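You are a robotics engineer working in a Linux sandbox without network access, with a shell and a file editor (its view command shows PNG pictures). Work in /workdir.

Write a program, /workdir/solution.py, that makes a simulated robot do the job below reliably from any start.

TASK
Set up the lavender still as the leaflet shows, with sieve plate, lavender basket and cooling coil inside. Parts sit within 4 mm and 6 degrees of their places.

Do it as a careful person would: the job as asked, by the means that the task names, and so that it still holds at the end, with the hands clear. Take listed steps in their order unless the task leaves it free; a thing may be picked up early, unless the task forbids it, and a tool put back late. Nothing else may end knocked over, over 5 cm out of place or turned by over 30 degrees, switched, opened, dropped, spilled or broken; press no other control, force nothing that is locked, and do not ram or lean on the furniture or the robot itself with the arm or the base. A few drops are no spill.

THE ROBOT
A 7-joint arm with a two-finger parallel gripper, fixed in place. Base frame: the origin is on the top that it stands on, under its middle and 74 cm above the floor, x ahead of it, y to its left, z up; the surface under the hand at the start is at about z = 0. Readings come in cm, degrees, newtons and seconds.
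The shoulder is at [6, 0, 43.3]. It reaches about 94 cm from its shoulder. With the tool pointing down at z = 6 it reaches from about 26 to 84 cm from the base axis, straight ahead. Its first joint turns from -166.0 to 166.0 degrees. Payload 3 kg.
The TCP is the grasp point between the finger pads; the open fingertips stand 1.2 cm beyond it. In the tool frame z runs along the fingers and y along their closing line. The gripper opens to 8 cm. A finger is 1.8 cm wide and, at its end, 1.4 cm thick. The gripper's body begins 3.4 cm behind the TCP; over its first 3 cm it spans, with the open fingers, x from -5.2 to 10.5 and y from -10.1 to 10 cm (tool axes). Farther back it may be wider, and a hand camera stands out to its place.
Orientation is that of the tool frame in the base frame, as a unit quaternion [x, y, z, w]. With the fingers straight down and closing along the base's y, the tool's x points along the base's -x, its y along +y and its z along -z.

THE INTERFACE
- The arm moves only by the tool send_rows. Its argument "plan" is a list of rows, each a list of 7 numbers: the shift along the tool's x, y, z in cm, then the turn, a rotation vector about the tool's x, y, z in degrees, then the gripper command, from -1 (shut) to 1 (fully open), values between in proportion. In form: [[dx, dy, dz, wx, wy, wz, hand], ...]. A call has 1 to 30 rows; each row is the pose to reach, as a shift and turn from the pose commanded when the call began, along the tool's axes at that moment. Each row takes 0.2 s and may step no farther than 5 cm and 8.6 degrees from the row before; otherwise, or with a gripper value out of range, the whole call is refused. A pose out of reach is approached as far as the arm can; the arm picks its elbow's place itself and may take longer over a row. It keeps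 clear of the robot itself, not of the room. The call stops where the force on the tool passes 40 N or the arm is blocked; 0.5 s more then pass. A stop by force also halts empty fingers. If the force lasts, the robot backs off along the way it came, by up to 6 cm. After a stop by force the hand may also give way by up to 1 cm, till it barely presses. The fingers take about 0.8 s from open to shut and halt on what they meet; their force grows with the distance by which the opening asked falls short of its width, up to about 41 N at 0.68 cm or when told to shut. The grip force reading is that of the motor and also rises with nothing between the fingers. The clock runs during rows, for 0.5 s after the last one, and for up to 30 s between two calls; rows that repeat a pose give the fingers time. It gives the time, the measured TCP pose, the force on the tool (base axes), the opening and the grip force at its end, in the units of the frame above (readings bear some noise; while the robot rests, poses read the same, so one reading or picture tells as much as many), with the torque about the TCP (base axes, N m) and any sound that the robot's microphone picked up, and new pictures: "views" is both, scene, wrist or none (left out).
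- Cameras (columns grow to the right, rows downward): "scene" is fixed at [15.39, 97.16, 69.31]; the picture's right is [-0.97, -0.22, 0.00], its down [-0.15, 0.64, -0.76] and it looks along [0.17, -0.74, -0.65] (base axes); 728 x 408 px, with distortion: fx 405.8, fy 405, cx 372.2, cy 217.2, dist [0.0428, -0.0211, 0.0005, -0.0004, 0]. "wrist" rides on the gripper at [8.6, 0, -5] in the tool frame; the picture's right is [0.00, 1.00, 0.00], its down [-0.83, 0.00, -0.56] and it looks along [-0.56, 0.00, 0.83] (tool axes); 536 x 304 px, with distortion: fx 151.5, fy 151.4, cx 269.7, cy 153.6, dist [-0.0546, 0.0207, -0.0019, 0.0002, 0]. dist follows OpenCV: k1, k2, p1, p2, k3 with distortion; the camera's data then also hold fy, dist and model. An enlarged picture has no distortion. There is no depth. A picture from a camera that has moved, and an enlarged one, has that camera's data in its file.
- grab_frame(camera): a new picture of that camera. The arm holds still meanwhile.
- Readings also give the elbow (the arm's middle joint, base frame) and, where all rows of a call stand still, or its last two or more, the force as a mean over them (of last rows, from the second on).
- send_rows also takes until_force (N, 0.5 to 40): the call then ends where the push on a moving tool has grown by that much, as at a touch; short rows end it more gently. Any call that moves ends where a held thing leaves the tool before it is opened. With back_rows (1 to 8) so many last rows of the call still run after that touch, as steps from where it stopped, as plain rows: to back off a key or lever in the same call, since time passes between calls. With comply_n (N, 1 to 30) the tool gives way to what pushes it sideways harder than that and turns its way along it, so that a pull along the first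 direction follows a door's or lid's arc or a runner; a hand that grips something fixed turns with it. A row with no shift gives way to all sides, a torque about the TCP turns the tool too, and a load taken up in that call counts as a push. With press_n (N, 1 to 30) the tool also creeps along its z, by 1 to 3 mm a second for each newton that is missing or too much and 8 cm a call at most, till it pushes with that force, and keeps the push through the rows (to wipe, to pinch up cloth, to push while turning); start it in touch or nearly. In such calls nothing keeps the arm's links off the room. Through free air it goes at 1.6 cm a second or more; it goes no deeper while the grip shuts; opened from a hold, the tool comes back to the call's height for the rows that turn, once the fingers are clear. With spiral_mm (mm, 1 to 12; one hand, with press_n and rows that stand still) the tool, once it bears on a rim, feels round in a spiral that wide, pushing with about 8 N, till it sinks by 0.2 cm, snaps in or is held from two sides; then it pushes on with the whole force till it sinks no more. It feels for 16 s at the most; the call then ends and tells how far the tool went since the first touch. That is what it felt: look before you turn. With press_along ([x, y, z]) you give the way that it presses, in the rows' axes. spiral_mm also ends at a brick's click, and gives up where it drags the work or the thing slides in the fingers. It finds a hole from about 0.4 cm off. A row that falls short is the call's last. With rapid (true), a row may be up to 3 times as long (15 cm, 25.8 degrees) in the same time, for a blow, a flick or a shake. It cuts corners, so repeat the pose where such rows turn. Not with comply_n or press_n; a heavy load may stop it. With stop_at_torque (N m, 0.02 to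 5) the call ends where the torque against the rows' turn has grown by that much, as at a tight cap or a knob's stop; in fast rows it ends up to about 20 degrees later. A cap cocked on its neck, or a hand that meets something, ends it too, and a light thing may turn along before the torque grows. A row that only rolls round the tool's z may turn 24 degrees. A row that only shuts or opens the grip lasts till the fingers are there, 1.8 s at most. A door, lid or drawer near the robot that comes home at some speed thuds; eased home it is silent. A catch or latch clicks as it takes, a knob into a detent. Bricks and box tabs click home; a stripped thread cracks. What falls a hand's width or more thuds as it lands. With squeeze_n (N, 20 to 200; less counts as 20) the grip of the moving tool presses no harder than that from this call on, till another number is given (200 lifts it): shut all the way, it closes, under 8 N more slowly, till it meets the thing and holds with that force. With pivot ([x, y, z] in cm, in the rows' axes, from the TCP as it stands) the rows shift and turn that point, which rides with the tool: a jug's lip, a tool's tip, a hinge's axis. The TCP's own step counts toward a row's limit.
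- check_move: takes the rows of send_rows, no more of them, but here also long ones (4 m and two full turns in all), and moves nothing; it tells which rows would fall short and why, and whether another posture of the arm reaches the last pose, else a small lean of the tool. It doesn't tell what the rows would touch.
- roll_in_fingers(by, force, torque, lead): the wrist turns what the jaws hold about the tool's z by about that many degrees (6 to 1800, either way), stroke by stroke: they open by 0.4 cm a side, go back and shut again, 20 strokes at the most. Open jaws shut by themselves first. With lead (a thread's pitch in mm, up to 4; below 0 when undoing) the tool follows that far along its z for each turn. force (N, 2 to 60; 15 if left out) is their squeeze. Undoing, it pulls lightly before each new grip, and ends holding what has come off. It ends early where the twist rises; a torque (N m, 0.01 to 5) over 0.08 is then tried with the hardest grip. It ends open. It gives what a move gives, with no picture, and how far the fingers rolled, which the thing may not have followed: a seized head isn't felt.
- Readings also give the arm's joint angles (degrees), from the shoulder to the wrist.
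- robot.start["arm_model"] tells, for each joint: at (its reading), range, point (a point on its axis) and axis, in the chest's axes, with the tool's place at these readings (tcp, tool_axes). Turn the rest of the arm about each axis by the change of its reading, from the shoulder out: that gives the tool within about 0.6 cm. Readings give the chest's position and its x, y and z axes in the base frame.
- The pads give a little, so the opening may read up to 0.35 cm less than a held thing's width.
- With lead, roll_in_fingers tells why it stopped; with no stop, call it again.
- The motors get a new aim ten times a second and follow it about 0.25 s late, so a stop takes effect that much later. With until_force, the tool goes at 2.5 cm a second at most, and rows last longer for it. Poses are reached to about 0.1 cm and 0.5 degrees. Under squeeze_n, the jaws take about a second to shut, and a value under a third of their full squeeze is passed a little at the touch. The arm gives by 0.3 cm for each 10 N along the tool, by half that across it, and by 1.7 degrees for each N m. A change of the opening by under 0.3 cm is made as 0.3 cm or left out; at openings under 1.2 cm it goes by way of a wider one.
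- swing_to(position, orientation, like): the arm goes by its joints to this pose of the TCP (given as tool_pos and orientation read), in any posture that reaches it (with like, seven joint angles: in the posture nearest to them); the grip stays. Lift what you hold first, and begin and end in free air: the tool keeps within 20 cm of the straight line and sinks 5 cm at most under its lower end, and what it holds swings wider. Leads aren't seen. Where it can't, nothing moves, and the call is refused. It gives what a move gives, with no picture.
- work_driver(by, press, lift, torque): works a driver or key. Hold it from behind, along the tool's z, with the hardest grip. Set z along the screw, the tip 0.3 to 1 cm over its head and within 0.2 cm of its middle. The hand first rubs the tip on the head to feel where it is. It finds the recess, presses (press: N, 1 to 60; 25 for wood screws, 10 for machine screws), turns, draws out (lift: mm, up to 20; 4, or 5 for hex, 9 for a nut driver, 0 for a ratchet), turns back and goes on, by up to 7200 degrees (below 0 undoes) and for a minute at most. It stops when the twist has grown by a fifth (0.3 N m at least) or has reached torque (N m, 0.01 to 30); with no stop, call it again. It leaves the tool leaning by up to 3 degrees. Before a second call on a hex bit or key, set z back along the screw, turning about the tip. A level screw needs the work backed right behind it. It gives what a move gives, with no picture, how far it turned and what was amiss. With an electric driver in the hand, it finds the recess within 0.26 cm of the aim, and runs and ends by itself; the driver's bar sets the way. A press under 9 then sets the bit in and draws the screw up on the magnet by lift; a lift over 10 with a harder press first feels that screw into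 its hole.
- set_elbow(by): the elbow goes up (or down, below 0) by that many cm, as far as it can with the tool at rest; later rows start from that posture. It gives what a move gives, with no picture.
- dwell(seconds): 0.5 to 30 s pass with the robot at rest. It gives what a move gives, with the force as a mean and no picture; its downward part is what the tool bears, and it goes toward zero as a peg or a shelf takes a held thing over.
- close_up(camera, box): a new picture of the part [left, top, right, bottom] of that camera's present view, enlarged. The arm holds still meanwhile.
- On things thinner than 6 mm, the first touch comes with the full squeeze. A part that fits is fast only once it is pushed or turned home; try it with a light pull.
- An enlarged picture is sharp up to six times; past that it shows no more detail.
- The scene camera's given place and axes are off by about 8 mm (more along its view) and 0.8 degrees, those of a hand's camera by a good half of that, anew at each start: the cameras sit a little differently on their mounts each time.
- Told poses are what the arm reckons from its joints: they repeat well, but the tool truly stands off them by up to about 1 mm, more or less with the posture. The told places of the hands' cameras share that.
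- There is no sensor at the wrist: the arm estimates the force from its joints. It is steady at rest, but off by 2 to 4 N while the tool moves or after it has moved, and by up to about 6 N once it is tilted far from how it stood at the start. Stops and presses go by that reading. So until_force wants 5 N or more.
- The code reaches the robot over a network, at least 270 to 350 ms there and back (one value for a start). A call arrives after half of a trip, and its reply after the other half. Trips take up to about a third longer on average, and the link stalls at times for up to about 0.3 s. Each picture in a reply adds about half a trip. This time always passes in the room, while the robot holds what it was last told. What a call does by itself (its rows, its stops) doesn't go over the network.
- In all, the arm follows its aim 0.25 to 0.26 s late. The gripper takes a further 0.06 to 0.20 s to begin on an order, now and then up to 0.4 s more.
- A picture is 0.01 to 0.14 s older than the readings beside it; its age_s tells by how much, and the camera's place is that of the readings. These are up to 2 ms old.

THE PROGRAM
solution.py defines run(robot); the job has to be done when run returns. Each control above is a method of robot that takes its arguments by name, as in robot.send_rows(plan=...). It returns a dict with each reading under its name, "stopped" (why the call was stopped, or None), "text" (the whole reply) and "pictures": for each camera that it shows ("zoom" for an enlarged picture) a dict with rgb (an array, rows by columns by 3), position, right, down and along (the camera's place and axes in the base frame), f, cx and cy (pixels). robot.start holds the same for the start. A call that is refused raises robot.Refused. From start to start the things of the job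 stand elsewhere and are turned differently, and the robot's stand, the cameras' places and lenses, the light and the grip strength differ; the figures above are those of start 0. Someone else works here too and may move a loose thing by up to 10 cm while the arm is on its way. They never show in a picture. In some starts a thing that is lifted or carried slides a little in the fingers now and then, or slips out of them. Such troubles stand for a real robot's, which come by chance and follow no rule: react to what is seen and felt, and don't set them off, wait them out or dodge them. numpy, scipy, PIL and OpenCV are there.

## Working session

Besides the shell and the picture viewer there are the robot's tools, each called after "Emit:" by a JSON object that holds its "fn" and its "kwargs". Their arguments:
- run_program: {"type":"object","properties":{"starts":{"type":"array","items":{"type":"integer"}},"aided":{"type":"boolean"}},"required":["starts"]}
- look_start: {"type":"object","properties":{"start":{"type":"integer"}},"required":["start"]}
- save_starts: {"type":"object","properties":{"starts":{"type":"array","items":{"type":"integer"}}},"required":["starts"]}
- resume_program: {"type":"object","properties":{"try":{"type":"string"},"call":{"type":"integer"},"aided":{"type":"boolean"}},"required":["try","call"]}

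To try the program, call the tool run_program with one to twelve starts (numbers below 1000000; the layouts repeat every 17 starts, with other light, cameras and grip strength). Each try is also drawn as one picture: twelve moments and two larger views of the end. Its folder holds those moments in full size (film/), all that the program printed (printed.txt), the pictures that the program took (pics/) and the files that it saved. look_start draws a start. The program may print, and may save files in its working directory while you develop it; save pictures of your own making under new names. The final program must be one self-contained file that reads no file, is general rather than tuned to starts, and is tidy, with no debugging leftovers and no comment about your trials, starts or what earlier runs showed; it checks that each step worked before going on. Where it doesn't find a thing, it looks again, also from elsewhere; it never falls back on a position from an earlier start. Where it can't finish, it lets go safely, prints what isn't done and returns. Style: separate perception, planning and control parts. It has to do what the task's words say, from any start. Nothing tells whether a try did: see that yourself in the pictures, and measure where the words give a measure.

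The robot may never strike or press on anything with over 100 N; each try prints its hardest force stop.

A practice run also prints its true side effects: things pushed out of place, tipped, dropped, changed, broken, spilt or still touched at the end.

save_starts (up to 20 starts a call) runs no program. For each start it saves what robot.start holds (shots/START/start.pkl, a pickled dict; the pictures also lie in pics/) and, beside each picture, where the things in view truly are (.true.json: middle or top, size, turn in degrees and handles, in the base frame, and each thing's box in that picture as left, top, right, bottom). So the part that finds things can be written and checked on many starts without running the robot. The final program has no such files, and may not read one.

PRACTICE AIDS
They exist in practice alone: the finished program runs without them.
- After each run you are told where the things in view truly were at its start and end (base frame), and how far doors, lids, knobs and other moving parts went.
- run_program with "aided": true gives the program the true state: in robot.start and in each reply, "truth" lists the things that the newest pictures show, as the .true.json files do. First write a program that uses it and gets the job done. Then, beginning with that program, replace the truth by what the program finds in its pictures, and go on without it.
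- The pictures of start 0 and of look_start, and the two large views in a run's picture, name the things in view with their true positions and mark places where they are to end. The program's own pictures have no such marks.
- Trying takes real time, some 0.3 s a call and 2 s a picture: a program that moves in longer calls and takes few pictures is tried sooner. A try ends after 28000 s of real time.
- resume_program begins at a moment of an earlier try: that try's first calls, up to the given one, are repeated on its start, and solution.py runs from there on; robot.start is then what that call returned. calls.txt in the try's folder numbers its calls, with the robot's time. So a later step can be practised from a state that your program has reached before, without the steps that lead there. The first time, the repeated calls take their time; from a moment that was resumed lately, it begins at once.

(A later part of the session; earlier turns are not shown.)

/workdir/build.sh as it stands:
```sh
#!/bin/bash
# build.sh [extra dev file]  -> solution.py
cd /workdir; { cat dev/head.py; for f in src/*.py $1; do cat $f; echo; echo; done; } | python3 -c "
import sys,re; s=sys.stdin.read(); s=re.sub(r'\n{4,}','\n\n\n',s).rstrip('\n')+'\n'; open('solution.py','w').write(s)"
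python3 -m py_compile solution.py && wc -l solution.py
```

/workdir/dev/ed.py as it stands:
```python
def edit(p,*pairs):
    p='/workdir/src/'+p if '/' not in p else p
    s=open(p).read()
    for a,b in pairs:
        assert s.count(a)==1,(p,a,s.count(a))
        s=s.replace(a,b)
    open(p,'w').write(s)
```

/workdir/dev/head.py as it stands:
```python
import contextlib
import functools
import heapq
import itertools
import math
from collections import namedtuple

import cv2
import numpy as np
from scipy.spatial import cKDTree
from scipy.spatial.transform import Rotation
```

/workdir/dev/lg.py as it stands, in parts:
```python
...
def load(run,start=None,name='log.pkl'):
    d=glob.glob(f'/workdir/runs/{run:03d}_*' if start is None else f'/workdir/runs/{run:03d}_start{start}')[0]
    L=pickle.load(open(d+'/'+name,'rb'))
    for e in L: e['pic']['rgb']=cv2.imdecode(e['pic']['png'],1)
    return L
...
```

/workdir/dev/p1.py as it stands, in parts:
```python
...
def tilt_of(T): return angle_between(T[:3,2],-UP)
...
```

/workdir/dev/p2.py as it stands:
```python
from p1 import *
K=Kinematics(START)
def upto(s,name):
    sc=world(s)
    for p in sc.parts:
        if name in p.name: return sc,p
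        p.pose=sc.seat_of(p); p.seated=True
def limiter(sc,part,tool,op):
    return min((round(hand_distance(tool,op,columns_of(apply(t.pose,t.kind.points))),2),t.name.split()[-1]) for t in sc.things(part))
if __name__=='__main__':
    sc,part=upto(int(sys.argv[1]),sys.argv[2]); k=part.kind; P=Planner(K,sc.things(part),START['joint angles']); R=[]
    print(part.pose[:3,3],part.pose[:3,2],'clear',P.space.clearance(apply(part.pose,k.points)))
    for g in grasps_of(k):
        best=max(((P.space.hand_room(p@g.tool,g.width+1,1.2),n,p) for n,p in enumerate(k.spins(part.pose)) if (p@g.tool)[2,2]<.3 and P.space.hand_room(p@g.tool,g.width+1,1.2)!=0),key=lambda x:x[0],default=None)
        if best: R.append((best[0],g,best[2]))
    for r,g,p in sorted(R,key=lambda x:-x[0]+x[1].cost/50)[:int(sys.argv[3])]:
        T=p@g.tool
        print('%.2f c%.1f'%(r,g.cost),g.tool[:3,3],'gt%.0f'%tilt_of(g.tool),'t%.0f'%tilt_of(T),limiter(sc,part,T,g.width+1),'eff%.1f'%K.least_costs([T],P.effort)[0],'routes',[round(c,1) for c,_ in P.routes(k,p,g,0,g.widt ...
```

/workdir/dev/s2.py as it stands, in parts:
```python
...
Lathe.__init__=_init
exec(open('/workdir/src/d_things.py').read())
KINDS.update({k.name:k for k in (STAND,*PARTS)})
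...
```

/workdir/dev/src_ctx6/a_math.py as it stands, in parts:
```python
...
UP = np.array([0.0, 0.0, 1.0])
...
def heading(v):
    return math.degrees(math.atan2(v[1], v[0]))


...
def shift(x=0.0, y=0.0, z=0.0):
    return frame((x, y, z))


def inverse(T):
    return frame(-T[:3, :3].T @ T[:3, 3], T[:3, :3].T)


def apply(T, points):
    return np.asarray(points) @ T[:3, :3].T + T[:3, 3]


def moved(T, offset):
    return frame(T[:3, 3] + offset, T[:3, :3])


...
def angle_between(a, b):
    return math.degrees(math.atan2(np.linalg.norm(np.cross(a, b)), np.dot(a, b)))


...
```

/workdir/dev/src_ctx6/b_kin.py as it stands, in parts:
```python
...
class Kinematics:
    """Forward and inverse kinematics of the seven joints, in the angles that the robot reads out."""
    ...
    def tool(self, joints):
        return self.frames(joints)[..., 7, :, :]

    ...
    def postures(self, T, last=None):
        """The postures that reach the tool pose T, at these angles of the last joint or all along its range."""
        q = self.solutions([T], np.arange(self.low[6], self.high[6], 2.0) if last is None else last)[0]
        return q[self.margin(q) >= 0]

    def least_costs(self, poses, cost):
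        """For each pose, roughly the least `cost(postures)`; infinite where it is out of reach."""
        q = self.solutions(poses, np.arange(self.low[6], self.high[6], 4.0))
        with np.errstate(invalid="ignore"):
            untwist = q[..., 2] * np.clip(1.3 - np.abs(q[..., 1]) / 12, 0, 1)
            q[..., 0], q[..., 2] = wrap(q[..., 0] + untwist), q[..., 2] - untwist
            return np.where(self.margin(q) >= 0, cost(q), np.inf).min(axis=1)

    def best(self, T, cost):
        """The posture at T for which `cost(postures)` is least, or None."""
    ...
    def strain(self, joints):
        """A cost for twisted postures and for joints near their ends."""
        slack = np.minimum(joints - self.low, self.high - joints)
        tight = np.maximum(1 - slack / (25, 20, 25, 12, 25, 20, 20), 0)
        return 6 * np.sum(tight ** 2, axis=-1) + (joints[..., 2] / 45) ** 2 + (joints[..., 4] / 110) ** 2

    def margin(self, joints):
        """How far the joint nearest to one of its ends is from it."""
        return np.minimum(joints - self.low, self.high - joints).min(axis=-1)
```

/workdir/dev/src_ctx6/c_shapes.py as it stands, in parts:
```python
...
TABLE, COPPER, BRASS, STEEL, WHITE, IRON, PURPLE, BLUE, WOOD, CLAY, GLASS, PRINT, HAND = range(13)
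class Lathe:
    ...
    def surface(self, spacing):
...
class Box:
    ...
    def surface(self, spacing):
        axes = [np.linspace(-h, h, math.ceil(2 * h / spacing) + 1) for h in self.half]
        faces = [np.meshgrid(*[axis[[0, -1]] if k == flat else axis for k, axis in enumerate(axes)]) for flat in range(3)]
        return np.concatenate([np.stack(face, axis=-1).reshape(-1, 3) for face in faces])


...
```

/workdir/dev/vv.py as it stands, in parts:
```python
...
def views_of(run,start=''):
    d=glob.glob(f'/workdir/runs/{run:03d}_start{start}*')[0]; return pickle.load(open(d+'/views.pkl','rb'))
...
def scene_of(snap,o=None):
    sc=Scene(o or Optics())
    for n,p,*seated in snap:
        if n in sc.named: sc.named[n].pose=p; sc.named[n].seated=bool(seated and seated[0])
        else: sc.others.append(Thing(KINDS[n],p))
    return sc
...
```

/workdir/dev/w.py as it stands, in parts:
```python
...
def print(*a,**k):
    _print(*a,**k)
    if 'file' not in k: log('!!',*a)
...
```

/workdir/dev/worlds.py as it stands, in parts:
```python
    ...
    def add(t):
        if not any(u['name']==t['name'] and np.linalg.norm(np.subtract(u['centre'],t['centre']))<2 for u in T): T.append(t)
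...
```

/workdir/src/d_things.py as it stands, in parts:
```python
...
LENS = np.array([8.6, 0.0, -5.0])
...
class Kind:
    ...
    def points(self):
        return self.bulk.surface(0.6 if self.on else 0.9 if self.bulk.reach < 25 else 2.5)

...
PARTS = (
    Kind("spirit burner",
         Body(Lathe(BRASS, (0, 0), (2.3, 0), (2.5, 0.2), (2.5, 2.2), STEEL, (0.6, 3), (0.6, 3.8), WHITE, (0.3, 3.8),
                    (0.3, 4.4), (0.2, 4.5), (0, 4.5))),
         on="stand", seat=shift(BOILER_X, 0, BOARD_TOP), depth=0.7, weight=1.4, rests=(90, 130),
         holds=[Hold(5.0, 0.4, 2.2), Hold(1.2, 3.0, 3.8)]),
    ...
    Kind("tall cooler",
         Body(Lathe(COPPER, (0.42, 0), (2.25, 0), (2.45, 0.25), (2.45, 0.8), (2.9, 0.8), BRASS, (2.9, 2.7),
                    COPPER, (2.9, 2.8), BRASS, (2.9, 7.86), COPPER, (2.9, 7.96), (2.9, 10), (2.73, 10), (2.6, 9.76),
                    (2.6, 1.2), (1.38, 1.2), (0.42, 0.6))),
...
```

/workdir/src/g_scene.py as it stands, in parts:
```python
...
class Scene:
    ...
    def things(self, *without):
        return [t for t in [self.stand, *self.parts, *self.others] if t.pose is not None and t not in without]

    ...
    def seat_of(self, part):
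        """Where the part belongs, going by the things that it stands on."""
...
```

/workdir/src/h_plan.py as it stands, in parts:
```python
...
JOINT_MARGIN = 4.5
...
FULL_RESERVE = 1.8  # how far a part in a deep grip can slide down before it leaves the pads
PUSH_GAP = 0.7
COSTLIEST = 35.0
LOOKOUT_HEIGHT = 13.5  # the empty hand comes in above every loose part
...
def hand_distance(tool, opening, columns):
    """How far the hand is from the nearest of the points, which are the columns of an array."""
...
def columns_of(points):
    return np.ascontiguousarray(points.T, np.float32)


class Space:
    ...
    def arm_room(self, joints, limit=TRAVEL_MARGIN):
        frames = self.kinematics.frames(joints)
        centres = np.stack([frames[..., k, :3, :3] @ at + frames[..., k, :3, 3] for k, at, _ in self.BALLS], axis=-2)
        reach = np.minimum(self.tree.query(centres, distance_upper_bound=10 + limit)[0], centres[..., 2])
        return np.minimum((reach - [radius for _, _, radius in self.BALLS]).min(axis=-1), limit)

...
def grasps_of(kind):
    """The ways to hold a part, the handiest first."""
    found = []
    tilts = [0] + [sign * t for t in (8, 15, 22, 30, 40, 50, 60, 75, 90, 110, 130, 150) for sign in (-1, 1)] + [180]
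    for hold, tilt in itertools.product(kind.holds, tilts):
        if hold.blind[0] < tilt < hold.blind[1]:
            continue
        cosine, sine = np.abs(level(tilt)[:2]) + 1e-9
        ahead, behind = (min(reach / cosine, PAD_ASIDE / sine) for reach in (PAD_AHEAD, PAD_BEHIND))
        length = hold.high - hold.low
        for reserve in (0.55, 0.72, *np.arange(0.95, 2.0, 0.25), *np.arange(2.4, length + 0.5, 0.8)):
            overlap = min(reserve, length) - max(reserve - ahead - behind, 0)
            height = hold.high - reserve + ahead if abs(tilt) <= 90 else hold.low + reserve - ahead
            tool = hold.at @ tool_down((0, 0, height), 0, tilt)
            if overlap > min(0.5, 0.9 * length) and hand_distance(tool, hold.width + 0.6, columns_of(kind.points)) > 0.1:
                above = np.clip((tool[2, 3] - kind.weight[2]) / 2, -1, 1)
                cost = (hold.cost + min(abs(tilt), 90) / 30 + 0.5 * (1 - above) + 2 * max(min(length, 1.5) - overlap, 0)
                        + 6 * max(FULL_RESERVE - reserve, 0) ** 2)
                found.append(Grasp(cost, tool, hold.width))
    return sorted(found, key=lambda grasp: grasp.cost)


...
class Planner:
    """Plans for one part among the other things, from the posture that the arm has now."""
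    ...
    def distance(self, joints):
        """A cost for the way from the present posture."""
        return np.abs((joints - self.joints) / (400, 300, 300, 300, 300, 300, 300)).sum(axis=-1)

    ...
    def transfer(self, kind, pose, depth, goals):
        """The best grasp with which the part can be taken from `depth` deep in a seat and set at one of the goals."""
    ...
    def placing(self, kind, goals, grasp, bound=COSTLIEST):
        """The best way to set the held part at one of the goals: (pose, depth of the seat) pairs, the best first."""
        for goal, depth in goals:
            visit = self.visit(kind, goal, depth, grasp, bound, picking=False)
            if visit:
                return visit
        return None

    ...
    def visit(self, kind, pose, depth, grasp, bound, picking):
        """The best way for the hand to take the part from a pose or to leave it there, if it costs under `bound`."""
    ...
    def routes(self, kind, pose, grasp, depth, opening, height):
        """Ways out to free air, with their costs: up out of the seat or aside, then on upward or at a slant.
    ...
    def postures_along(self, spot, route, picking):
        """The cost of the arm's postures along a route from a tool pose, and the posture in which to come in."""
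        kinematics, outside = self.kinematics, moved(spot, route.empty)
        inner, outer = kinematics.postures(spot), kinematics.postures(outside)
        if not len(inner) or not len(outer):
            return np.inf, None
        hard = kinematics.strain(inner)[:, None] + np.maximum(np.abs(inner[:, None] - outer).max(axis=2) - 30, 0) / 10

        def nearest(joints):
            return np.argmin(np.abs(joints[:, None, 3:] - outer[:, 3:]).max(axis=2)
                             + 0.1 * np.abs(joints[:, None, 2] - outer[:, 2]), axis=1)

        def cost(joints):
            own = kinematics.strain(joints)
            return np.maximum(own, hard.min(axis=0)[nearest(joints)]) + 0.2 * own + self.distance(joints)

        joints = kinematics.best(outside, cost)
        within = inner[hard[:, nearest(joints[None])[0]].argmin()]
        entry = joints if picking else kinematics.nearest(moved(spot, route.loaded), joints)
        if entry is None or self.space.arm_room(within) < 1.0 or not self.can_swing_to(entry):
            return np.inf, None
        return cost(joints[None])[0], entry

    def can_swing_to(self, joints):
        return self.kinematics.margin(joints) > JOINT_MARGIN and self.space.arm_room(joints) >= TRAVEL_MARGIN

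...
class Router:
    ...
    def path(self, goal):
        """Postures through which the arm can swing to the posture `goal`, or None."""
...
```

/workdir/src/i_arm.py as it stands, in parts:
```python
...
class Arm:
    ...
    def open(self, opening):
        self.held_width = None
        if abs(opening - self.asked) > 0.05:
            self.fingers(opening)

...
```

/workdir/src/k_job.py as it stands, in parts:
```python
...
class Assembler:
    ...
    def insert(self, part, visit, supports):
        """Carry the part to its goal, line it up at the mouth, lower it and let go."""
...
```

```bash
cd /workdir/dev && python3 - <<'E'
from ed import edit
edit('d_things.py',('''(0.42, 0), (2.25, 0), (2.45, 0.25), (2.45, 0.8), (2.9, 0.8), BRASS, (2.9, 2.7),
                    COPPER, (2.9, 2.8), BRASS, (2.9, 7.86), COPPER, (2.9, 7.96),''','''(0.42, 0), (2.25, 0), (2.58, 0.33), (2.58, 0.9), (2.9, 0.9), BRASS, (2.9, 2.95),
                    COPPER, (2.9, 3.05), BRASS, (2.9, 7.95), COPPER, (2.9, 8.05),'''))
edit('h_plan.py',('''    found = []
    tilts = [0]''','''    found, points = [], kind.bulk.surface(0.3)
    tilts = [0]'''),('''        length = hold.high - hold.low
''','''        length, along = hold.high - hold.low, apply(inverse(hold.at), points)[:, 2]
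        beyond = columns_of(points[(along < hold.low - 0.05) | (along > hold.high + 0.05)])
'''),('''            if overlap > min(0.5, 0.9 * length) and hand_distance(tool, hold.width + 0.6, columns_of(kind.points)) > 0.1:
''','''            if (overlap > min(0.5, 0.9 * length) and hand_distance(tool, hold.width + 0.6, columns_of(kind.points)) > 0.1
                    and hand_distance(tool, hold.width + 0.25, beyond) > 0
                    and kind.bulk.distance(apply(tool, [LENS]))[0] > LENS_ROOM):
'''),('''PUSH_GAP = 0.7
''','''PUSH_GAP, LENS_ROOM = 0.7, 3.0
'''))
E
cat > gl.py <<'E'
from vv import *
for k in PARTS:
    t0=time.time(); G=grasps_of(k); seen=set(); o=[]
    for g in G:
        t=round(angle_between(g.tool[:3,2],-UP))*(1 if apply(g.tool,LENS)[2]-g.tool[2,3]<5.1 else -1)
        if (t,g.width) in seen or t not in (0,8,15,22,30,40,60,90,-22,-40,-60,-90): continue
        seen.add((t,g.width)); o.append('%d:%.2f'%(t,g.tool[2,3])+('' if g.width==G[0].width else '*'))
    print(k.name,len(G),'%.1fs'%(time.time()-t0),' '.join(o))
E
OMP_NUM_THREADS=1 python3 gl.py; sed -n '/^class Field/,$p' ../src/c_shapes.py
cat > /tmp/q.py <<'E'
import sys; sys.path.insert(0,'/workdir/dev')
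from p2 import *
S=pickle.load(open('/workdir/runs/024_start11/state_swan_neck.pkl','rb'))
sc=scene_of(S['things']); part=sc.named['swan neck']; k=part.kind; K=Kinematics(S['start']); P=Planner(K,sc.things(part),S['start']['joint angles']); g0=sc.seat_of(part)
print(K.shoulder,part.pose[:3,3],heading(part.pose[:3,0]))
for g in grasps_of(k):
    if g.width!=1.8 or g.cost>5.5: continue
    v=P.placing(k,[(g0,k.depth)],g,100); u=P.visit(k,part.pose,2,g,100,True)
    T=part.pose@g.tool
    print('c%.1f'%g.cost,'t%.0f'%tilt_of(g.tool),g.tool[:3,2],g.tool[:3,0],v and v.cost,u and u.cost,limiter(sc,part,T,g.width+1),len(list(P.routes(k,part.pose,g,2,g.width+1,13.5))),len(list(P.routes(k,g0,g,1.4,g.width+1,0))))
E
OMP_NUM_THREADS=1 python3 /tmp/q.py
```

```text
spirit burner 206 0.0s 0:1.60 8:1.61 15:1.64 -22:1.69 22:1.69 30:1.77 -40:1.82 40:1.82 -60:1.48 60:1.48 -90:1.35 90:1.35 0:4.18* 8:4.19* 30:4.35* -40:4.40* -90:3.93* 90:3.93* 15:4.39* -22:4.44* 22:4.44* 40:4.57* -60:4.23*
large ring 1095 0.4s 0:0.40 8:0.41 15:0.44 -22:0.49 22:0.49 30:0.57 -40:0.62 40:0.62 60:1.03 -60:1.26
boiler 108 0.0s 0:6.95 8:6.96 15:6.99 -22:7.04 22:7.04 30:7.12 -40:7.17 40:7.17 -60:7.08 60:7.08
sieve plate 117 0.0s 0:1.80 8:1.81 15:1.84 -22:1.89 22:1.89 30:1.97 -40:2.02 40:2.02 -60:1.68 60:1.68 -90:1.55 90:1.55
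short column 207 0.0s 0:6.65 8:6.66 15:6.69 -22:6.74 22:6.74 30:6.82 -40:6.87 40:6.87 -60:6.53 60:6.53 -90:6.40 90:6.40
lavender basket 351 0.1s 0:6.25 8:6.26 15:6.29 -22:6.34 22:6.34 30:6.42 -40:6.47 40:6.47 -60:6.13 60:6.13 -90:6.00 90:6.00 -40:3.62* 40:3.62* 30:3.82* -60:3.28* 60:3.28* 0:3.90* 8:3.91* -90:3.15* 90:3.15* 15:3.94* -22:3.99* 22:3.99*
onion dome 199 0.0s 0:6.40 8:6.41 -22:6.49 30:6.57 15:6.69 -40:6.62 40:6.62 22:6.74 -60:6.53 60:6.53 -90:6.15 90:6.15 60:2.78* -60:3.03* -40:3.62* 40:3.62* 30:3.82* 0:3.88* 8:3.89* 15:3.92* -22:3.97* 22:3.97*
blue flask 266 0.1s 0:4.35 8:4.61 15:4.64 -22:4.69 22:4.69 30:4.77 -40:4.57 40:4.82 -60:4.48 60:4.48 -90:4.10 90:4.10 -40:1.87* 40:1.87* -60:1.28* 60:1.28* -90:1.15* 90:1.15* 30:2.07* 0:2.15* 8:2.16* 15:2.19* -22:2.24* 22:2.24*
funnel 202 0.0s 0:3.00 8:3.01 15:3.04 -22:3.09 22:3.09 30:3.17 -40:3.22 40:3.22 -60:2.88 60:2.88 -90:2.75 90:2.75 -90:0.30* 90:0.30*
small ring 666 0.3s 0:0.40 8:0.41 15:0.44 -22:0.49 22:0.49 30:0.57 -40:0.62 40:0.62 -60:1.26 60:1.26
tall cooler 226 0.1s 0:9.15 8:9.16 15:9.19 -22:9.24 22:9.24 30:9.32 -40:9.37 40:9.37 -60:9.03 60:9.03 -90:8.90 90:6.85
cooling coil 187 0.1s 0:13.15 8:13.16 15:13.19 -22:13.24 22:13.24 30:13.32 40:13.37 60:13.03 90:12.90 -60:9.23* 60:9.23* -90:8.85* 90:8.85*
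swan neck 1022 0.8s 0:7.30 8:7.31 15:7.34 -22:7.39 30:7.34 -40:7.52 22:7.64 60:7.45 90:7.60 0:9.75* 8:9.76* 15:9.79* -22:9.84* 22:9.84* 30:9.92* -40:9.97* 40:9.97* -60:9.63* 60:9.63* -90:9.25* 90:9.50*
thermometer 3276 0.5s 0:2.20 8:2.21 15:2.24 -22:2.29 22:2.29 30:2.37 -40:2.42 40:2.42 -60:2.08 60:2.08 -90:1.95 90:1.95
class Field:
    """A body's distances, tabled on a grid that reaches `beyond` it."""

    def __init__(self, body, cell, beyond=3.0):
        self.low, self.cell = (body.bounds[0] - beyond)[:, None].astype(np.float32), cell
        x, y, z = (np.arange(low - beyond, high + beyond + cell, cell) for low, high in zip(*body.bounds))
        self.values = np.array([body.distance(np.stack(np.meshgrid([a], y, z, indexing="ij"), axis=-1).reshape(-1, 3))
                                for a in x], np.float32).ravel()
        self.last = np.array([[len(x) - 1], [len(y) - 1], [len(z) - 1]], np.float32)
        self.strides = np.array([len(y) * len(z), len(z), 1], np.float32)

    def nearest(self, columns):
        """The least distance of the points, which are the columns of an array."""
        cells = np.minimum(np.maximum(np.rint((columns - self.low) / self.cell), 0), self.last)
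        return float(self.values.take((self.strides @ cells).astype(np.int32)).min(initial=np.inf))
[ 6.01  0.02 43.3 ] [ 48.29 -19.12   0.6 ] -107.51452044433698
c3.8 t0 [ 0. -0. -1.] [-0.  1. -0.] 5.317576845390016 None (-0.29, 'plant') 0 17
c3.8 t0 [ 0.  0. -1.] [-0. -1. -0.] 5.700956372066413 0.3381917094596778 (1.6, 'plant') 4 17
c4.1 t8 [-0.    0.14 -0.99] [-0.    0.99  0.14] None None (-0.57, 'plant') 0 17
c4.1 t8 [ 0.   -0.14 -0.99] [-0.    0.99 -0.14] 3.1188702087902906 None (-0.5, 'plant') 0 17
c4.1 t8 [-0.   -0.14 -0.99] [-0.   -0.99  0.14] 2.5188702087902906 None (0.36, 'plant') 2 17
c4.1 t8 [ 0.    0.14 -0.99] [-0.   -0.99 -0.14] None 0.4591778021472973 (2.31, 'plant') 4 17
c4.3 t15 [-0.    0.26 -0.97] [-0.    0.97  0.26] None None (-1.18, 'plant') 0 17
c4.3 t15 [ 0.   -0.26 -0.97] [-0.    0.97 -0.26] 1.48088303236623 None (-1.29, 'plant') 0 17
c4.3 t15 [-0.   -0.26 -0.97] [-0.   -0.97  0.26] 0.8808830323662307 None (-1.29, 'plant') 0 17
c4.3 t15 [ 0.    0.26 -0.97] [-0.   -0.97 -0.26] None 0.5493768483419402 (2.94, 'plant') 15 17
c4.6 t22 [-0.    0.37 -0.93] [-0.    0.93  0.37] None None (-0.49, 'plant') 0 17
c4.6 t22 [ 0.   -0.37 -0.93] [-0.    0.93 -0.37] 1.0053202165976058 None (-2.92, 'plant') 0 17
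c4.6 t22 [-0.   -0.37 -0.93] [-0.   -0.93  0.37] 0.4053202165976058 None (-2.92, 'plant') 0 17
c4.6 t22 [ 0.    0.37 -0.93] [-0.   -0.93 -0.37] None 2.6947248775909083 (3.0, 'board') 17 17
c4.8 t30 [-0.    0.5  -0.87] [-0.    0.87  0.5 ] None 3.8002715854966356 (0.95, 'plant') 5 17
c4.8 t30 [ 0.   -0.5  -0.87] [-0.    0.87 -0.5 ] 1.019846104858851 None (-3.7, 'plant') 0 17
c4.8 t30 [-0.   -0.5  -0.87] [-0.   -0.87  0.5 ] 0.419846104858851 None (-3.7, 'plant') 0 17
c4.8 t30 [ 0.    0.5  -0.87] [-0.   -0.87 -0.5 ] None 4.085295111066443 (3.0, 'board') 17 17
c5.2 t40 [-0.    0.64 -0.77] [-0.    0.77  0.64] None 7.103625092449072 (2.69, 'plant') 17 17
c5.2 t40 [ 0.   -0.64 -0.77] [-0.    0.77 -0.64] 1.0398551491367212 None (-2.89, 'plant') 0 17
c5.2 t40 [-0.   -0.64 -0.77] [-0.   -0.77  0.64] 0.4398551491367216 None (-2.89, 'plant') 0 17
c5.2 t40 [ 0.    0.64 -0.77] [-0.   -0.77 -0.64] None 7.573761783436934 (3.0, 'board') 17 17
```

```bash
cd /workdir/dev && cat > /tmp/q.py <<'E'
import sys; sys.path.insert(0,'/workdir/dev')
from p2 import *
S=pickle.load(open('/workdir/runs/024_start11/state_swan_neck.pkl','rb'))
q=[e for e in views_of(24,11) if e['n']<=400][-1]['joints']; print(q)
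sc=scene_of(S['things']); part=sc.named['swan neck']; k=part.kind; K=Kinematics(S['start']); P=Planner(K,sc.things(part),q); g0=sc.seat_of(part)
print(K.high,K.low)
for g in grasps_of(k):
    if g.width!=1.8 or g.cost>3.9 or g.tool[1,0]>0: continue
    T=g0@g.tool
    print(K.best(T,K.strain), K.least_costs([T,shift(z=3.4)@T],P.effort))
    for c,r in P.routes(k,g0,g,1.4,g.width+1,0): print(round(c,1),r.loaded,r.empty,P.postures_along(T,r,False))
    print(P.placing(k,[(g0,k.depth)],g,100))
pl=P.transfer(k,part.pose,2,[(g0,k.depth)]); print(pl and (pl.cost,pl.grasp))
E
OMP_NUM_THREADS=1 python3 /tmp/q.py | cut -c1-200
```

```text
[  10.9  -28.7   -5.   153.8   -9.3   94.6 -187.9]
[164.  99. 164. 174. 164. 179. 119.] [-164.  -99. -164.    6. -164.  -33. -209.]
[ 90.97 -79.76 -62.38 168.15 -61.01  85.4   83.2 ] [5.24 3.62]
0.0 [0.  0.  3.9] [0.  0.  5.9] (inf, None)
0.3 [0.  0.  3.9] [0.74 0.5  5.69] (inf, None)
0.4 [0.  0.  3.9] [0.88 0.14 5.69] (inf, None)
0.4 [0.  0.  3.9] [0.46 0.76 5.69] (inf, None)
0.4 [0.  0.  3.9] [1.18 0.79 5.31] (inf, None)
0.5 [0.  0.  3.9] [-0.   0.   5.9] (inf, None)
0.6 [0.  0.  3.9] [ 0.86 -0.25  5.69] (inf, None)
0.6 [0.  0.  3.9] [0.1  0.89 5.69] (inf, None)
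0.6 [0.  0.  3.9] [1.4  0.22 5.31] (inf, None)
0.6 [0.  0.  3.9] [0.73 1.21 5.31] (inf, None)
0.7 [0.  0.  3.9] [2.15 1.44 5.42] (inf, None)
0.7 [0.  0.  3.9] [ 1.36 -0.4   5.31] (inf, None)
0.7 [0.  0.  3.9] [0.15 1.41 5.31] (inf, None)
0.8 [0.  0.  3.9] [2.56 0.39 5.42] (inf, None)
0.8 [0.  0.  3.9] [1.34 2.21 5.42] (inf, None)
0.9 [0.  0.  3.9] [ 2.48 -0.72  5.42] (inf, None)
0.9 [0.  0.  3.9] [0.28 2.57 5.42] (inf, None)
None
None
```

```bash
cd /workdir/dev && python3 - <<'E'
from ed import edit
edit('h_plan.py',('''        kinematics, outside = self.kinematics, moved(spot, route.empty)
        inner, outer = kinematics.postures(spot), kinematics.postures(outside)
        if not len(inner) or not len(outer):
            return np.inf, None
''','''        kinematics, outside = self.kinematics, moved(spot, route.empty if picking else route.loaded)
        inner, outer, last = (kinematics.postures(tool) for tool in (spot, outside, moved(spot, route.empty)))
        if not (len(inner) and len(last) and np.any(kinematics.margin(outer) > JOINT_MARGIN)):
            return np.inf, None
'''),('''            own = kinematics.strain(joints)
''','''            own = kinematics.strain(joints) + 100 * (kinematics.margin(joints) <= JOINT_MARGIN)
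'''),('''        entry = joints if picking else kinematics.nearest(moved(spot, route.loaded), joints)
        if entry is None or self.space.arm_room(within) < 1.0 or not self.can_swing_to(entry):
            return np.inf, None
        return cost(joints[None])[0], entry
''','''        if self.space.arm_room(within) < 1.0 or not self.can_swing_to(joints):
            return np.inf, None
        return cost(joints[None])[0], joints
'''))
E
OMP_NUM_THREADS=1 python3 /tmp/q.py | cut -c1-200 | tail -14; grep -h REFUSED ../runs/024*/log.txt | cut -c1-200; grep -n -A12 "has left" ../runs/024_start6/log.txt | grep -v "refit\|support" | cut -c1-200
```

```text
0.6 [0.  0.  3.9] [1.4  0.22 5.31] (inf, None)
0.6 [0.  0.  3.9] [0.73 1.21 5.31] (inf, None)
0.7 [0.  0.  3.9] [2.15 1.44 5.42] (inf, None)
0.7 [0.  0.  3.9] [ 1.36 -0.4   5.31] (inf, None)
0.7 [0.  0.  3.9] [0.15 1.41 5.31] (inf, None)
0.8 [0.  0.  3.9] [2.56 0.39 5.42] (inf, None)
0.8 [0.  0.  3.9] [1.34 2.21 5.42] (inf, None)
0.9 [0.  0.  3.9] [ 2.48 -0.72  5.42] (inf, None)
0.9 [0.  0.  3.9] [0.28 2.57 5.42] (inf, None)
None
(np.float64(14.13926645709973), Grasp(cost=np.float64(4.1016666666666675), tool=array([[-0.  , -1.  ,  0.  ,  0.  ],
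       [-0.99,  0.  ,  0.14,  0.  ],
       [-0.14,  0.  , -0.99,  9.76],
       [ 0.  ,  0.  ,  0.  ,  1.  ]]), width=1.8))
 265  401s REFUSED swing_to it found no way there; nothing [-43.  17.   4. 160. -27. -13.  57.] [-40.   7.  11. 160. -96. -18.  73.]
 271  356s REFUSED swing_to it found no way there; nothing [-22.  -2. -13. 158. -85.   2. -78.] [  10.   -3.  -17.  159. -118.   -6.   16.]
 274  361s REFUSED swing_to it found no way there; nothing [  -3.   -2.   -5.  159. -117.   -6.   15.] [  36.   -3.  -17.  160. -150.  -14.  108.]
 654 1033s REFUSED swing_to it found no way there; nothing [  84.  -72.  -30.  164.  -31.  109. -181.] [ 123.  -86.  -51.  163.  -62.  125. -202.]
 655 1034s REFUSED swing_to it found no way there; nothing [  84.  -72.  -30.  164.  -31.  109. -181.] [ 104.  -79.  -41.  164.  -46.  117. -191.]
 657 1035s REFUSED swing_to it found no way there; nothing [  92.  -75.  -35.  164.  -38.  112. -187.] [ 104.  -79.  -41.  164.  -46.  117. -191.]
 489  748s REFUSED swing_to it found no way there; nothing [-53.  12.  11. 166. -67.  -6. -88.] [ -58.    4.   23.  163. -113.  -13.    7.]
85: 174  284s !! short column: it has left the fingers
86- 174  284s  FIND short column
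87- 183  292s   EXAMINE short column True 3 views best 68 [34.39 60.76  3.75] err[-0.01  0.06 -0.05] tilt 0.0/0 1s
88- 183  309s  plan short column c2.4(0.5 0.9) grasp [0.   0.   6.82] w 5.7 tilts 30 30 open 7.7 6.9 depth 0.0 1.1 17s
91- 196  325s   held [49, 54, 54, 55] shift [ 0. -0.  0.] [-0.  0. -0.] err[ 0.03 -0.   -0.07] tilt 0.3/0 toseat [  8.45  46.02 -12.34] 0.3 w5.62 F [-0.3  1.  -1.6]
92- 196  325s  insert short column c1.0 [25.99 14.67 14.82] tilt 30 [ 41. -14.  -4. 162.  -4.  62.  -2.]
94- 200  332s   held [51, 60, 61, 62, 52] shift [-0.1  -0.03 -0.  ] [ 0. -0.  0.] err[-0.1  -0.01 -0.01] tilt 0.1/0 toseat [-0.08 -0.09  3.63] 0.1 w5.62 F [-2.3 -1.5 -1.3]
96- 204  336s   held [52, 56, 61, 60, 49] shift [-0.13 -0.06 -0.03] [-0. -0. -0.] err[-0.14 -0.01 -0.  ] tilt 0.0/0 toseat [0.02 0.03 1.83] 0.0 w5.62 F [-1.4 -0.9 -2.5]
97- 205  340s   stop send_rows stopped in row 10: touch;  [-3.0, -1.9, 1.4] [26.15, 14.75, 21.6]
--
123: 258  402s !! onion dome: it has left the fingers
124- 258  402s  FIND onion dome
125- 267  413s   EXAMINE onion dome False 3 views best 0 [32.9  38.01  3.56] err[-13.87  -3.     0.75] tilt 1.6/124 3s
126- 275  426s   GUESSES onion dome 25.0 [('0.66', [47.0, 41.0, 3.0]), ('0.24', [48.0, 42.0, 4.0]), ('0.19', [26.0, 22.0, 5.0])] 4s
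127- 283  437s   EXAMINE onion dome True 3 views best 71 [46.78 40.97  2.86] err[-0.02 -0.03  0.06] tilt 123.8/124 1s
128- 283  440s  plan onion dome c12.0(0.9 0.7) grasp [0.  0.  2.2] w 7.1 tilts 16 46 open 8.0 8.0 depth 0.0 0.0 3s
131- 296  455s   held [61, 63, 63, 62] shift [-0. -0. -0.] [-0.  0.  0.] err[0.06 0.01 0.09] tilt 123.6/123 toseat [ 23.47  27.6  -12.09] 123.6 w7.01 F [-0.4  0.5 -1.8]
132- 296  455s  PARK onion dome c0.6 [37.47 44.79  2.28] tilt 46 [ 67.  55.  -5.  94. -25.  70. -11.]
133- 300  461s   held [39, 58, 59, 60] shift [ 0.01 -0.07 -0.05] [-0. -0.  0.] err[0.05 0.02 0.06] tilt 64.9/65  w7.01 F [-0.4 -0.7 -0.3]
134- 305  466s   held [59, 63, 62, 61] shift [ 0.01 -0.07 -0.05] [-0. -0.  0.] err[ 0.01 -0.08 -0.02] tilt 65.2/65  w7.01 F [-0.5 -0.2 -0.9]
135- 307  469s   held [41, 57, 64, 63] shift [ 0.01 -0.05  0.02] [-0. -0.  0.] err[-0.   -0.04  0.08] tilt 64.9/63 toseat [ 11.49  30.24 -19.02] 64.9 w7.01 F [-0.5 -0.4  6.1]
--
198: 462  722s !! small ring: it has left the fingers
199- 463  722s  FIND small ring
200- 473  730s   EXAMINE small ring True 3 views best 63 [ 24.46 -20.98   0.51] err[-1.14  0.42  0.01] tilt 0.1/0 yaw-0.2 1s
201- 473  733s  plan small ring c13.7(0.7 4.9) grasp [ 0.   -3.33  1.39] w 1.33 tilts 8 8 open 3.33 2.5300000000000002 depth 0.0 1.4 3s
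202- 476  736s   MOVED tall cooler from [ 14.22 -27.99   5.  ] to [ 13.85 -27.98   5.  ]
205- 486  744s   held [28, 52, 52, 65, 65] shift [ 0.07  0.02 -0.05] [ 0.2  0.  -3.3] err[-1.1  -0.66 -0.01] tilt 0.3/0 yaw0.3 toseat [ -1.9  -20.08  -9.52] 0.7 w1.43 F [-1.6  0.5 -2. ]
206- 486  744s  insert small ring c4.7 [26.52 -1.29 12.  ] tilt 8 [ -45.    6.   13.  163. -140.   -9.   76.]
207- 489  748s REFUSED swing_to it found no way there; nothing [-53.  12.  11. 166. -67.  -6. -88.] [ -58.    4.   23.  163. -113.  -13.    7.]
209- 494  758s   held [33, 63, 63, 64, 63] shift [-0.07 -0.01 -0.09] [ 0.2  0.  -3.2] err[ 0.03  1.2  -0.02] tilt 0.6/0 yaw-0.2 toseat [0.13 0.14 3.87] 3.3 w1.43 F [ 0.   0.  -2.8]
```

```bash
cd /workdir && grep -B5 -A4 "not under the hand" runs/024_start12/log.txt | cut -c1-200; echo; grep -B5 -A4 "has moved in the" runs/024_start2/log.txt | cut -c1-200; echo; grep -B9 -A4 "not clearly" runs/024_start6/log.txt | cut -c1-200; cat dev/sum.sh
```

```text
  72  123s   sits [51, 71, 70] err[-0.02 -0.26 -0.05] tilt 0.0/0 rel [-0.09 -0.05  0.  ]
  72  124s ===== large ring
  72  124s  plan large ring c8.5(0.5 0.2) grasp [ 0.   -4.6   1.38] w 1.2000000000000002 tilts 0 0 open 3.2 2.4000000000000004 depth 0.0 1.4 1s
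  77  128s     refit large ring s0.65 err[-0.72  0.54  0.  ] tilt 0.0/0 yaw-0.1
  80  132s     refit large ring s0.03 err[8.28 0.04 0.  ] tilt 0.0/0 yaw-3.1
  80  132s !! large ring: it is not under the hand
  81  135s  plan large ring c8.4(0.1 0.5) grasp [ 0.   -4.6   1.38] w 1.2000000000000002 tilts 0 0 open 3.2 2.4000000000000004 depth 0.0 1.4 1s
  84  137s     refit large ring s0.02 err[8.28 0.04 0.  ] tilt 0.0/0 yaw-3.1
  84  137s   GUESSES large ring 14.0 [('0.68', [9.0, 54.0, 1.0]), ('0.30', [11.0, 55.0, 0.0]), ('0.08', [34.0, 47.0, 1.0])] 0s
  84  137s   MOVED large ring from [18.28 53.74  0.5 ] to [ 9.2  54.34  0.5 ]

 372  551s     refit small ring s0.59 err[-1.05  0.45  0.  ] tilt 0.0/0 yaw0.4
 379  559s   held [18, 47, 48, 64, 64] shift [-0.16  0.1  -0.14] [-1.   0.7  2.6] err[-1.12  0.38  0.04] tilt 1.1/0 yaw0.2 toseat [ -4.97 -18.46  -4.97] 5.5 w1.37 F [-0.3  1.8 -3. ]
 379  559s  insert small ring c0.4 [26.01 14.59 12.  ] tilt 41 [ 30.   8.  -2. 156.   1.  56.  -0.]
 382  565s     support stand 41 err[-0.11 -0.18  0.  ] tilt 0.0/0 yaw-0.1
 382  565s   held [21, 40, 44, 46, 44] shift [ 0.45  0.13 -0.26] [-4.9 -1.1  7.4] err[-1.19  0.33 -0.03] tilt 1.4/2 yaw-0.4 toseat [-0.28 -0.23  3.46] 8.8 w1.24 F [ 1.8  0.7 -1.2]
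 382  565s !! small ring: it has moved in the fingers, or its seat has
 383  566s   held [55, 55, 54, 59, 55] shift [ 0.46  0.13 -0.25] [-5.  -1.1  7.4] err[-1.19  0.33 -0.03] tilt 1.4/2 yaw-0.3 toseat [-0.27 -0.23  3.46] 8.8 w1.24 F [ 1.8  0.7 -1.2]
 383  566s  insert small ring c0.1 [25.97 14.52 12.  ] tilt 39 [ 27.   6.  -1. 158.   5.  56.   3.]
 385  569s     support stand 43 err[-0.09 -0.18  0.  ] tilt 0.0/0 yaw-0.1
 385  569s   held [53, 55, 55, 62, 55] shift [ 0.47  0.14 -0.22] [-5.  -1.1  7.4] err[-0.99  0.52 -0.08] tilt 0.2/2 yaw-0.2 toseat [0.04 0.01 3.92] 0.2 w1.24 F [ 0.8  0.8 -2.8]

 564  911s     support tall cooler 44 err[-0.2   0.12  0.  ] tilt 0.0/0
 564  911s   held [23, 27, 33, 31, 44] shift [ 0.3  -0.03 -0.16] [-0.   5.7  0. ] err[-0.45  0.19  0.26] tilt 5.6/1 toseat [-1.04  0.61  1.45] 5.6 w2.17 F [-2.7 -2.7 -1.3]
 567  919s     support tall cooler 50 err[-0.3   0.28  0.  ] tilt 0.0/0
 567  919s   held [44, 48, 48, 49, 50] shift [ 0.3  -0.03 -0.16] [-0.   5.7  0. ] err[-0.34  0.17  0.23] tilt 0.5/0 toseat [-0.08 -0.03  1.22] 0.5 w2.17 F [-4.1 -1.2 -1.4]
 569  927s     support tall cooler 49 err[-0.33  0.19  0.  ] tilt 0.0/0
 569  927s   held [42, 49, 48, 48, 49] shift [ 0.29 -0.01 -0.19] [-0.   5.7  0. ] err[-0.37  0.24  0.16] tilt 0.2/0 toseat [-0.04  0.    1.16] 0.2 w2.17 F [-3.2 -1.7 -1.2]
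 570  942s   stop send_rows stopped in row 7: touch; t [-2.4, -1.2, 0.5] [26.64, -1.27, 23.81]
 571  943s   held [19, 19, 19, 20] shift [ 0.29 -0.01 -0.19] [-0.   5.7  0. ] err[-0.31  0.21  0.18] tilt 0.2/0 toseat [ 0.02 -0.03  0.18] 0.2 w2.17 F [-2.4 -1.2  0.5]
 574  956s   NOT SITS [0, 0, 0] err[-0.31  0.21  0.18] tilt 0.2/1 rel [ 0.02 -0.03  0.18]
 574  956s !! cooling coil: it is not clearly seen in its seat
 574  956s  FIND cooling coil
 583  964s   sits [77, 81] err[-0.05  0.04  0.  ] tilt 0.0/1 rel [ 0.28 -0.15  0.  ]
 583  964s   EXAMINE cooling coil True 3 views best 81 [26.65 -1.26 17.5 ] err[-0.05  0.04  0.  ] tilt 0.0/1 0s
 583  964s ===== swan neck
#!/bin/bash
# sum.sh RUN [START] : the notable lines of a run's log
for d in /workdir/runs/$(printf %03d $1)_start$2*; do echo "## $(basename $d)"; grep -E '!!|FOLLOW|MOVED|EXAMINE|GUESSES|FEEL|NUDGE|NOPLAN|NOT SITS|FIND|PARK|REFUSED|check|posture off|sound|heard|survey' $d/log.txt | cut -c1-170; tail -1 $d/log.txt | cut -c1-12; done
```

```bash
cd /workdir && ./build.sh dev/w.py
```

```text
2487 solution.py
```

Emit:
{"fn": "run_program", "kwargs": {"starts": [11,13,16,15], "aided": true}}

```text
start 11: the program ran to its end; ended at 770 s after 485 calls; force stops 2, the hardest at 40 N; side effects: none; picture: runs/025_start11/film.png
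truly, at the start (base frame, cm): still stand middle [28.4, 8.1, 6.7], turned -92.0 degrees; spirit burner middle [4.7, 27.6, 2.3], turned 138.0 degrees; large ring middle [28.2, 36.2, 0.5], turned -80.0 degrees; boiler middle [38.8, 54.9, 3.9], turned -134.0 degrees; sieve plate middle [11.6, 40.2, 1.2], turned -142.0 degrees; short column middle [25.6, 56.0, 3.8], turned -75.0 degrees; lavender basket middle [12.0, 58.2, 3.6], turned -35.0 degrees; onion dome middle [44.7, 25.9, 3.5], turned 87.0 degrees; blue flask middle [22.5, -31.2, 2.6], turned -115.0 degrees; funnel middle [42.0, -5.3, 1.8], turned 109.0 degrees; small ring middle [24.3, -18.0, 0.5], turned -91.0 degrees; tall cooler middle [10.6, -28.7, 5.0], turned 121.0 degrees; cooling coil middle [53.2, -1.3, 2.3], turned -166.0 degrees; swan neck middle [45.7, -26.8, 5.7], turned -108.0 degrees; leaflet middle [60.8, 43.4, 13.3], turned -88.0 degrees; oil phial middle [66.5, 8.0, 4.0], turned -84.0 degrees
truly, at the end (base frame, cm): still stand middle [28.5, 8.1, 6.7], turned -92.0 degrees; spirit burner middle [28.6, 15.2, 4.5], turned 52.0 degrees; large ring middle [29.4, 15.2, 8.5], turned -92.0 degrees; boiler middle [28.8, 15.1, 12.0], turned 45.0 degrees; short column middle [28.8, 15.1, 18.6], turned -136.0 degrees; onion dome middle [28.9, 15.1, 24.8], turned 85.0 degrees; blue flask middle [28.1, -0.9, 4.8], turned 73.0 degrees; funnel middle [28.1, -0.9, 7.8], turned -123.0 degrees; small ring middle [28.9, -0.9, 12.5], turned -92.0 degrees; tall cooler middle [28.1, -0.9, 17.1], turned 179.0 degrees; cooling coil middle [28.2, -0.9, 17.5], turned -81.0 degrees; swan neck middle [28.6, 7.1, 28.2], turned -92.0 degrees; thermometer middle [28.9, 15.1, 33.1], turned -92.0 degrees
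The still is set up.

start 13: the program ran to its end; ended at 890 s after 519 calls; force stops 0; side effects: none; picture: runs/025_start13/film.png
truly, at the start (base frame, cm): still stand middle [26.6, -12.6, 6.7], turned -136.0 degrees; spirit burner middle [28.4, 25.3, 2.3], turned -10.0 degrees; large ring middle [43.9, 6.3, 0.5], turned -131.0 degrees; boiler middle [56.9, -3.3, 3.9], turned -156.0 degrees; sieve plate middle [49.2, 16.5, 1.2], turned -140.0 degrees; short column middle [70.2, 7.3, 3.8], turned 56.0 degrees; lavender basket middle [32.7, 16.6, 3.6], turned -20.0 degrees; onion dome middle [54.9, 25.9, 3.5], turned -108.0 degrees; funnel middle [25.0, -45.2, 1.8], turned 84.0 degrees; small ring middle [6.0, -30.7, 0.5], turned -135.0 degrees; cooling coil middle [40.2, -32.0, 2.3], turned -26.0 degrees; swan neck middle [14.2, -45.3, 5.7], turned -135.0 degrees; oil phial middle [42.8, -48.4, 4.0], turned -115.0 degrees; oil phial middle [52.7, -41.4, 4.0], turned -129.0 degrees; oil phial middle [49.5, -46.0, 4.0], turned -149.0 degrees; lavender plant middle [27.0, -63.0, 15.9], turned -135.0 degrees
truly, at the end (base frame, cm): still stand middle [26.6, -12.6, 6.7], turned -136.0 degrees; large ring middle [32.1, -8.2, 8.5], turned -136.0 degrees; boiler middle [31.7, -7.8, 12.0], turned -112.0 degrees; short column middle [31.7, -7.8, 18.6], turned 40.0 degrees; onion dome middle [31.8, -7.7, 24.8], turned -156.0 degrees; blue flask middle [20.1, -19.0, 4.8], turned -64.0 degrees; small ring middle [20.6, -19.4, 12.5], turned -136.0 degrees; tall cooler middle [20.2, -18.9, 17.1], turned -100.0 degrees; cooling coil middle [20.2, -18.9, 17.5], turned 176.0 degrees; swan neck middle [26.0, -13.3, 28.2], turned -136.0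 degrees; thermometer middle [31.8, -7.7, 33.1], turned -136.0 degrees
cooling coil: it is not clearly seen in its seat
The still is set up.

start 16: the program ran to its end; ended at 865 s after 513 calls; force stops 0; side effects: none; picture: runs/025_start16/film.png
truly, at the start (base frame, cm): still stand middle [28.6, -15.1, 6.7], turned 52.0 degrees; spirit burner middle [22.8, 8.0, 2.3], turned -116.0 degrees; large ring middle [44.0, 10.6, 0.5], turned -160.0 degrees; boiler middle [57.3, -2.6, 3.9], turned -127.0 degrees; sieve plate middle [25.7, 20.5, 1.2], turned 137.0 degrees; short column middle [70.1, 8.0, 3.8], turned -22.0 degrees; lavender basket middle [43.5, 34.2, 3.6], turned 44.0 degrees; onion dome middle [59.2, 24.1, 3.5], turned 53.0 degrees; small ring middle [1.0, -24.2, 0.5], turned -152.0 degrees; tall cooler middle [-6.9, -32.4, 5.0], turned -108.0 degrees; cooling coil middle [15.1, -34.8, 7.0], turned -135.0 degrees; swan neck middle [15.2, -44.7, 5.7], turned -135.0 degrees; thermometer middle [27.3, -41.6, 1.4], turned 163.0 degrees; parts board middle [12.7, -42.3, 2.9], turned -135.0 degrees; oil phial middle [42.8, -48.4, 4.0], turned -115.0 degrees; lavender plant middle [27.0, -63.0, 15.9], turned -135.0 degrees
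truly, at the end (base frame, cm): still stand middle [28.6, -15.1, 6.7], turned 52.0 degrees; large ring middle [23.7, -20.2, 8.5], turned 52.0 degrees; boiler middle [24.3, -20.7, 12.0], turned -105.0 degrees; short column middle [24.3, -20.7, 18.6], turned -60.0 degrees; onion dome middle [24.4, -20.7, 24.8], turned -30.0 degrees; small ring middle [34.8, -7.8, 12.5], turned -68.0 degrees; tall cooler middle [34.2, -8.1, 17.1], turned -17.0 degrees; cooling coil middle [34.2, -8.1, 17.5], turned -88.0 degrees; swan neck middle [29.3, -14.3, 28.2], turned 52.0 degrees; thermometer middle [24.4, -20.7, 33.1], turned 53.0 degrees; parts board middle [12.7, -42.3, 2.9], turned -134.0 degrees
sieve plate: it has left the fingers
The still is set up.

start 15: the program ran to its end; ended at 812 s after 475 calls; force stops 0; side effects: none; picture: runs/025_start15/film.png
truly, at the start (base frame, cm): still stand middle [27.9, 11.4, 6.7], turned -90.0 degrees; spirit burner middle [39.0, 40.4, 2.3], turned 75.0 degrees; large ring middle [26.8, 41.3, 0.5], turned -90.0 degrees; boiler middle [50.5, 7.7, 3.9], turned -30.0 degrees; sieve plate middle [13.4, 29.2, 1.2], turned -38.0 degrees; short column middle [33.2, 64.4, 3.8], turned -39.0 degrees; lavender basket middle [41.1, 50.0, 3.6], turned 31.0 degrees; onion dome middle [15.5, 56.4, 3.5], turned 104.0 degrees; blue flask middle [39.2, -38.2, 2.6], turned 61.0 degrees; funnel middle [35.0, -22.0, 2.4], turned -90.0 degrees; small ring middle [23.4, -17.9, 0.5], turned -80.0 degrees; tall cooler middle [19.7, -29.4, 5.0], turned -109.0 degrees; cooling coil middle [50.5, -19.6, 2.3], turned -176.0 degrees; swan neck middle [42.0, -22.0, 5.7], turned -90.0 degrees; thermometer middle [52.4, -4.8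, 1.4], turned -146.0 degrees; parts board middle [38.5, -22.0, 2.9], turned -90.0 degrees
truly, at the end (base frame, cm): still stand middle [27.9, 11.4, 6.7], turned -90.0 degrees; spirit burner middle [27.8, 18.4, 4.5], turned 35.0 degrees; large ring middle [27.5, 17.9, 8.5], turned 150.0 degrees; boiler middle [27.9, 18.5, 12.0], turned 10.0 degrees; short column middle [28.0, 18.5, 18.6], turned -34.0 degrees; onion dome middle [27.9, 18.5, 24.8], turned 84.0 degrees; blue flask middle [27.9, 2.4, 4.8], turned 172.0 degrees; funnel middle [27.9, 2.4, 7.8], turned -39.0 degrees; small ring middle [28.6, 2.4, 12.5], turned -90.0 degrees; tall cooler middle [28.0, 2.4, 17.1], turned -29.0 degrees; cooling coil middle [27.9, 2.4, 17.5], turned -108.0 degrees; swan neck middle [27.9, 10.5, 28.2], turned -90.0 degrees; thermometer middle [27.9, 18.5, 33.1], turned -90.0 degrees
cooling coil: it is not clearly seen in its seat
The still is set up.
```

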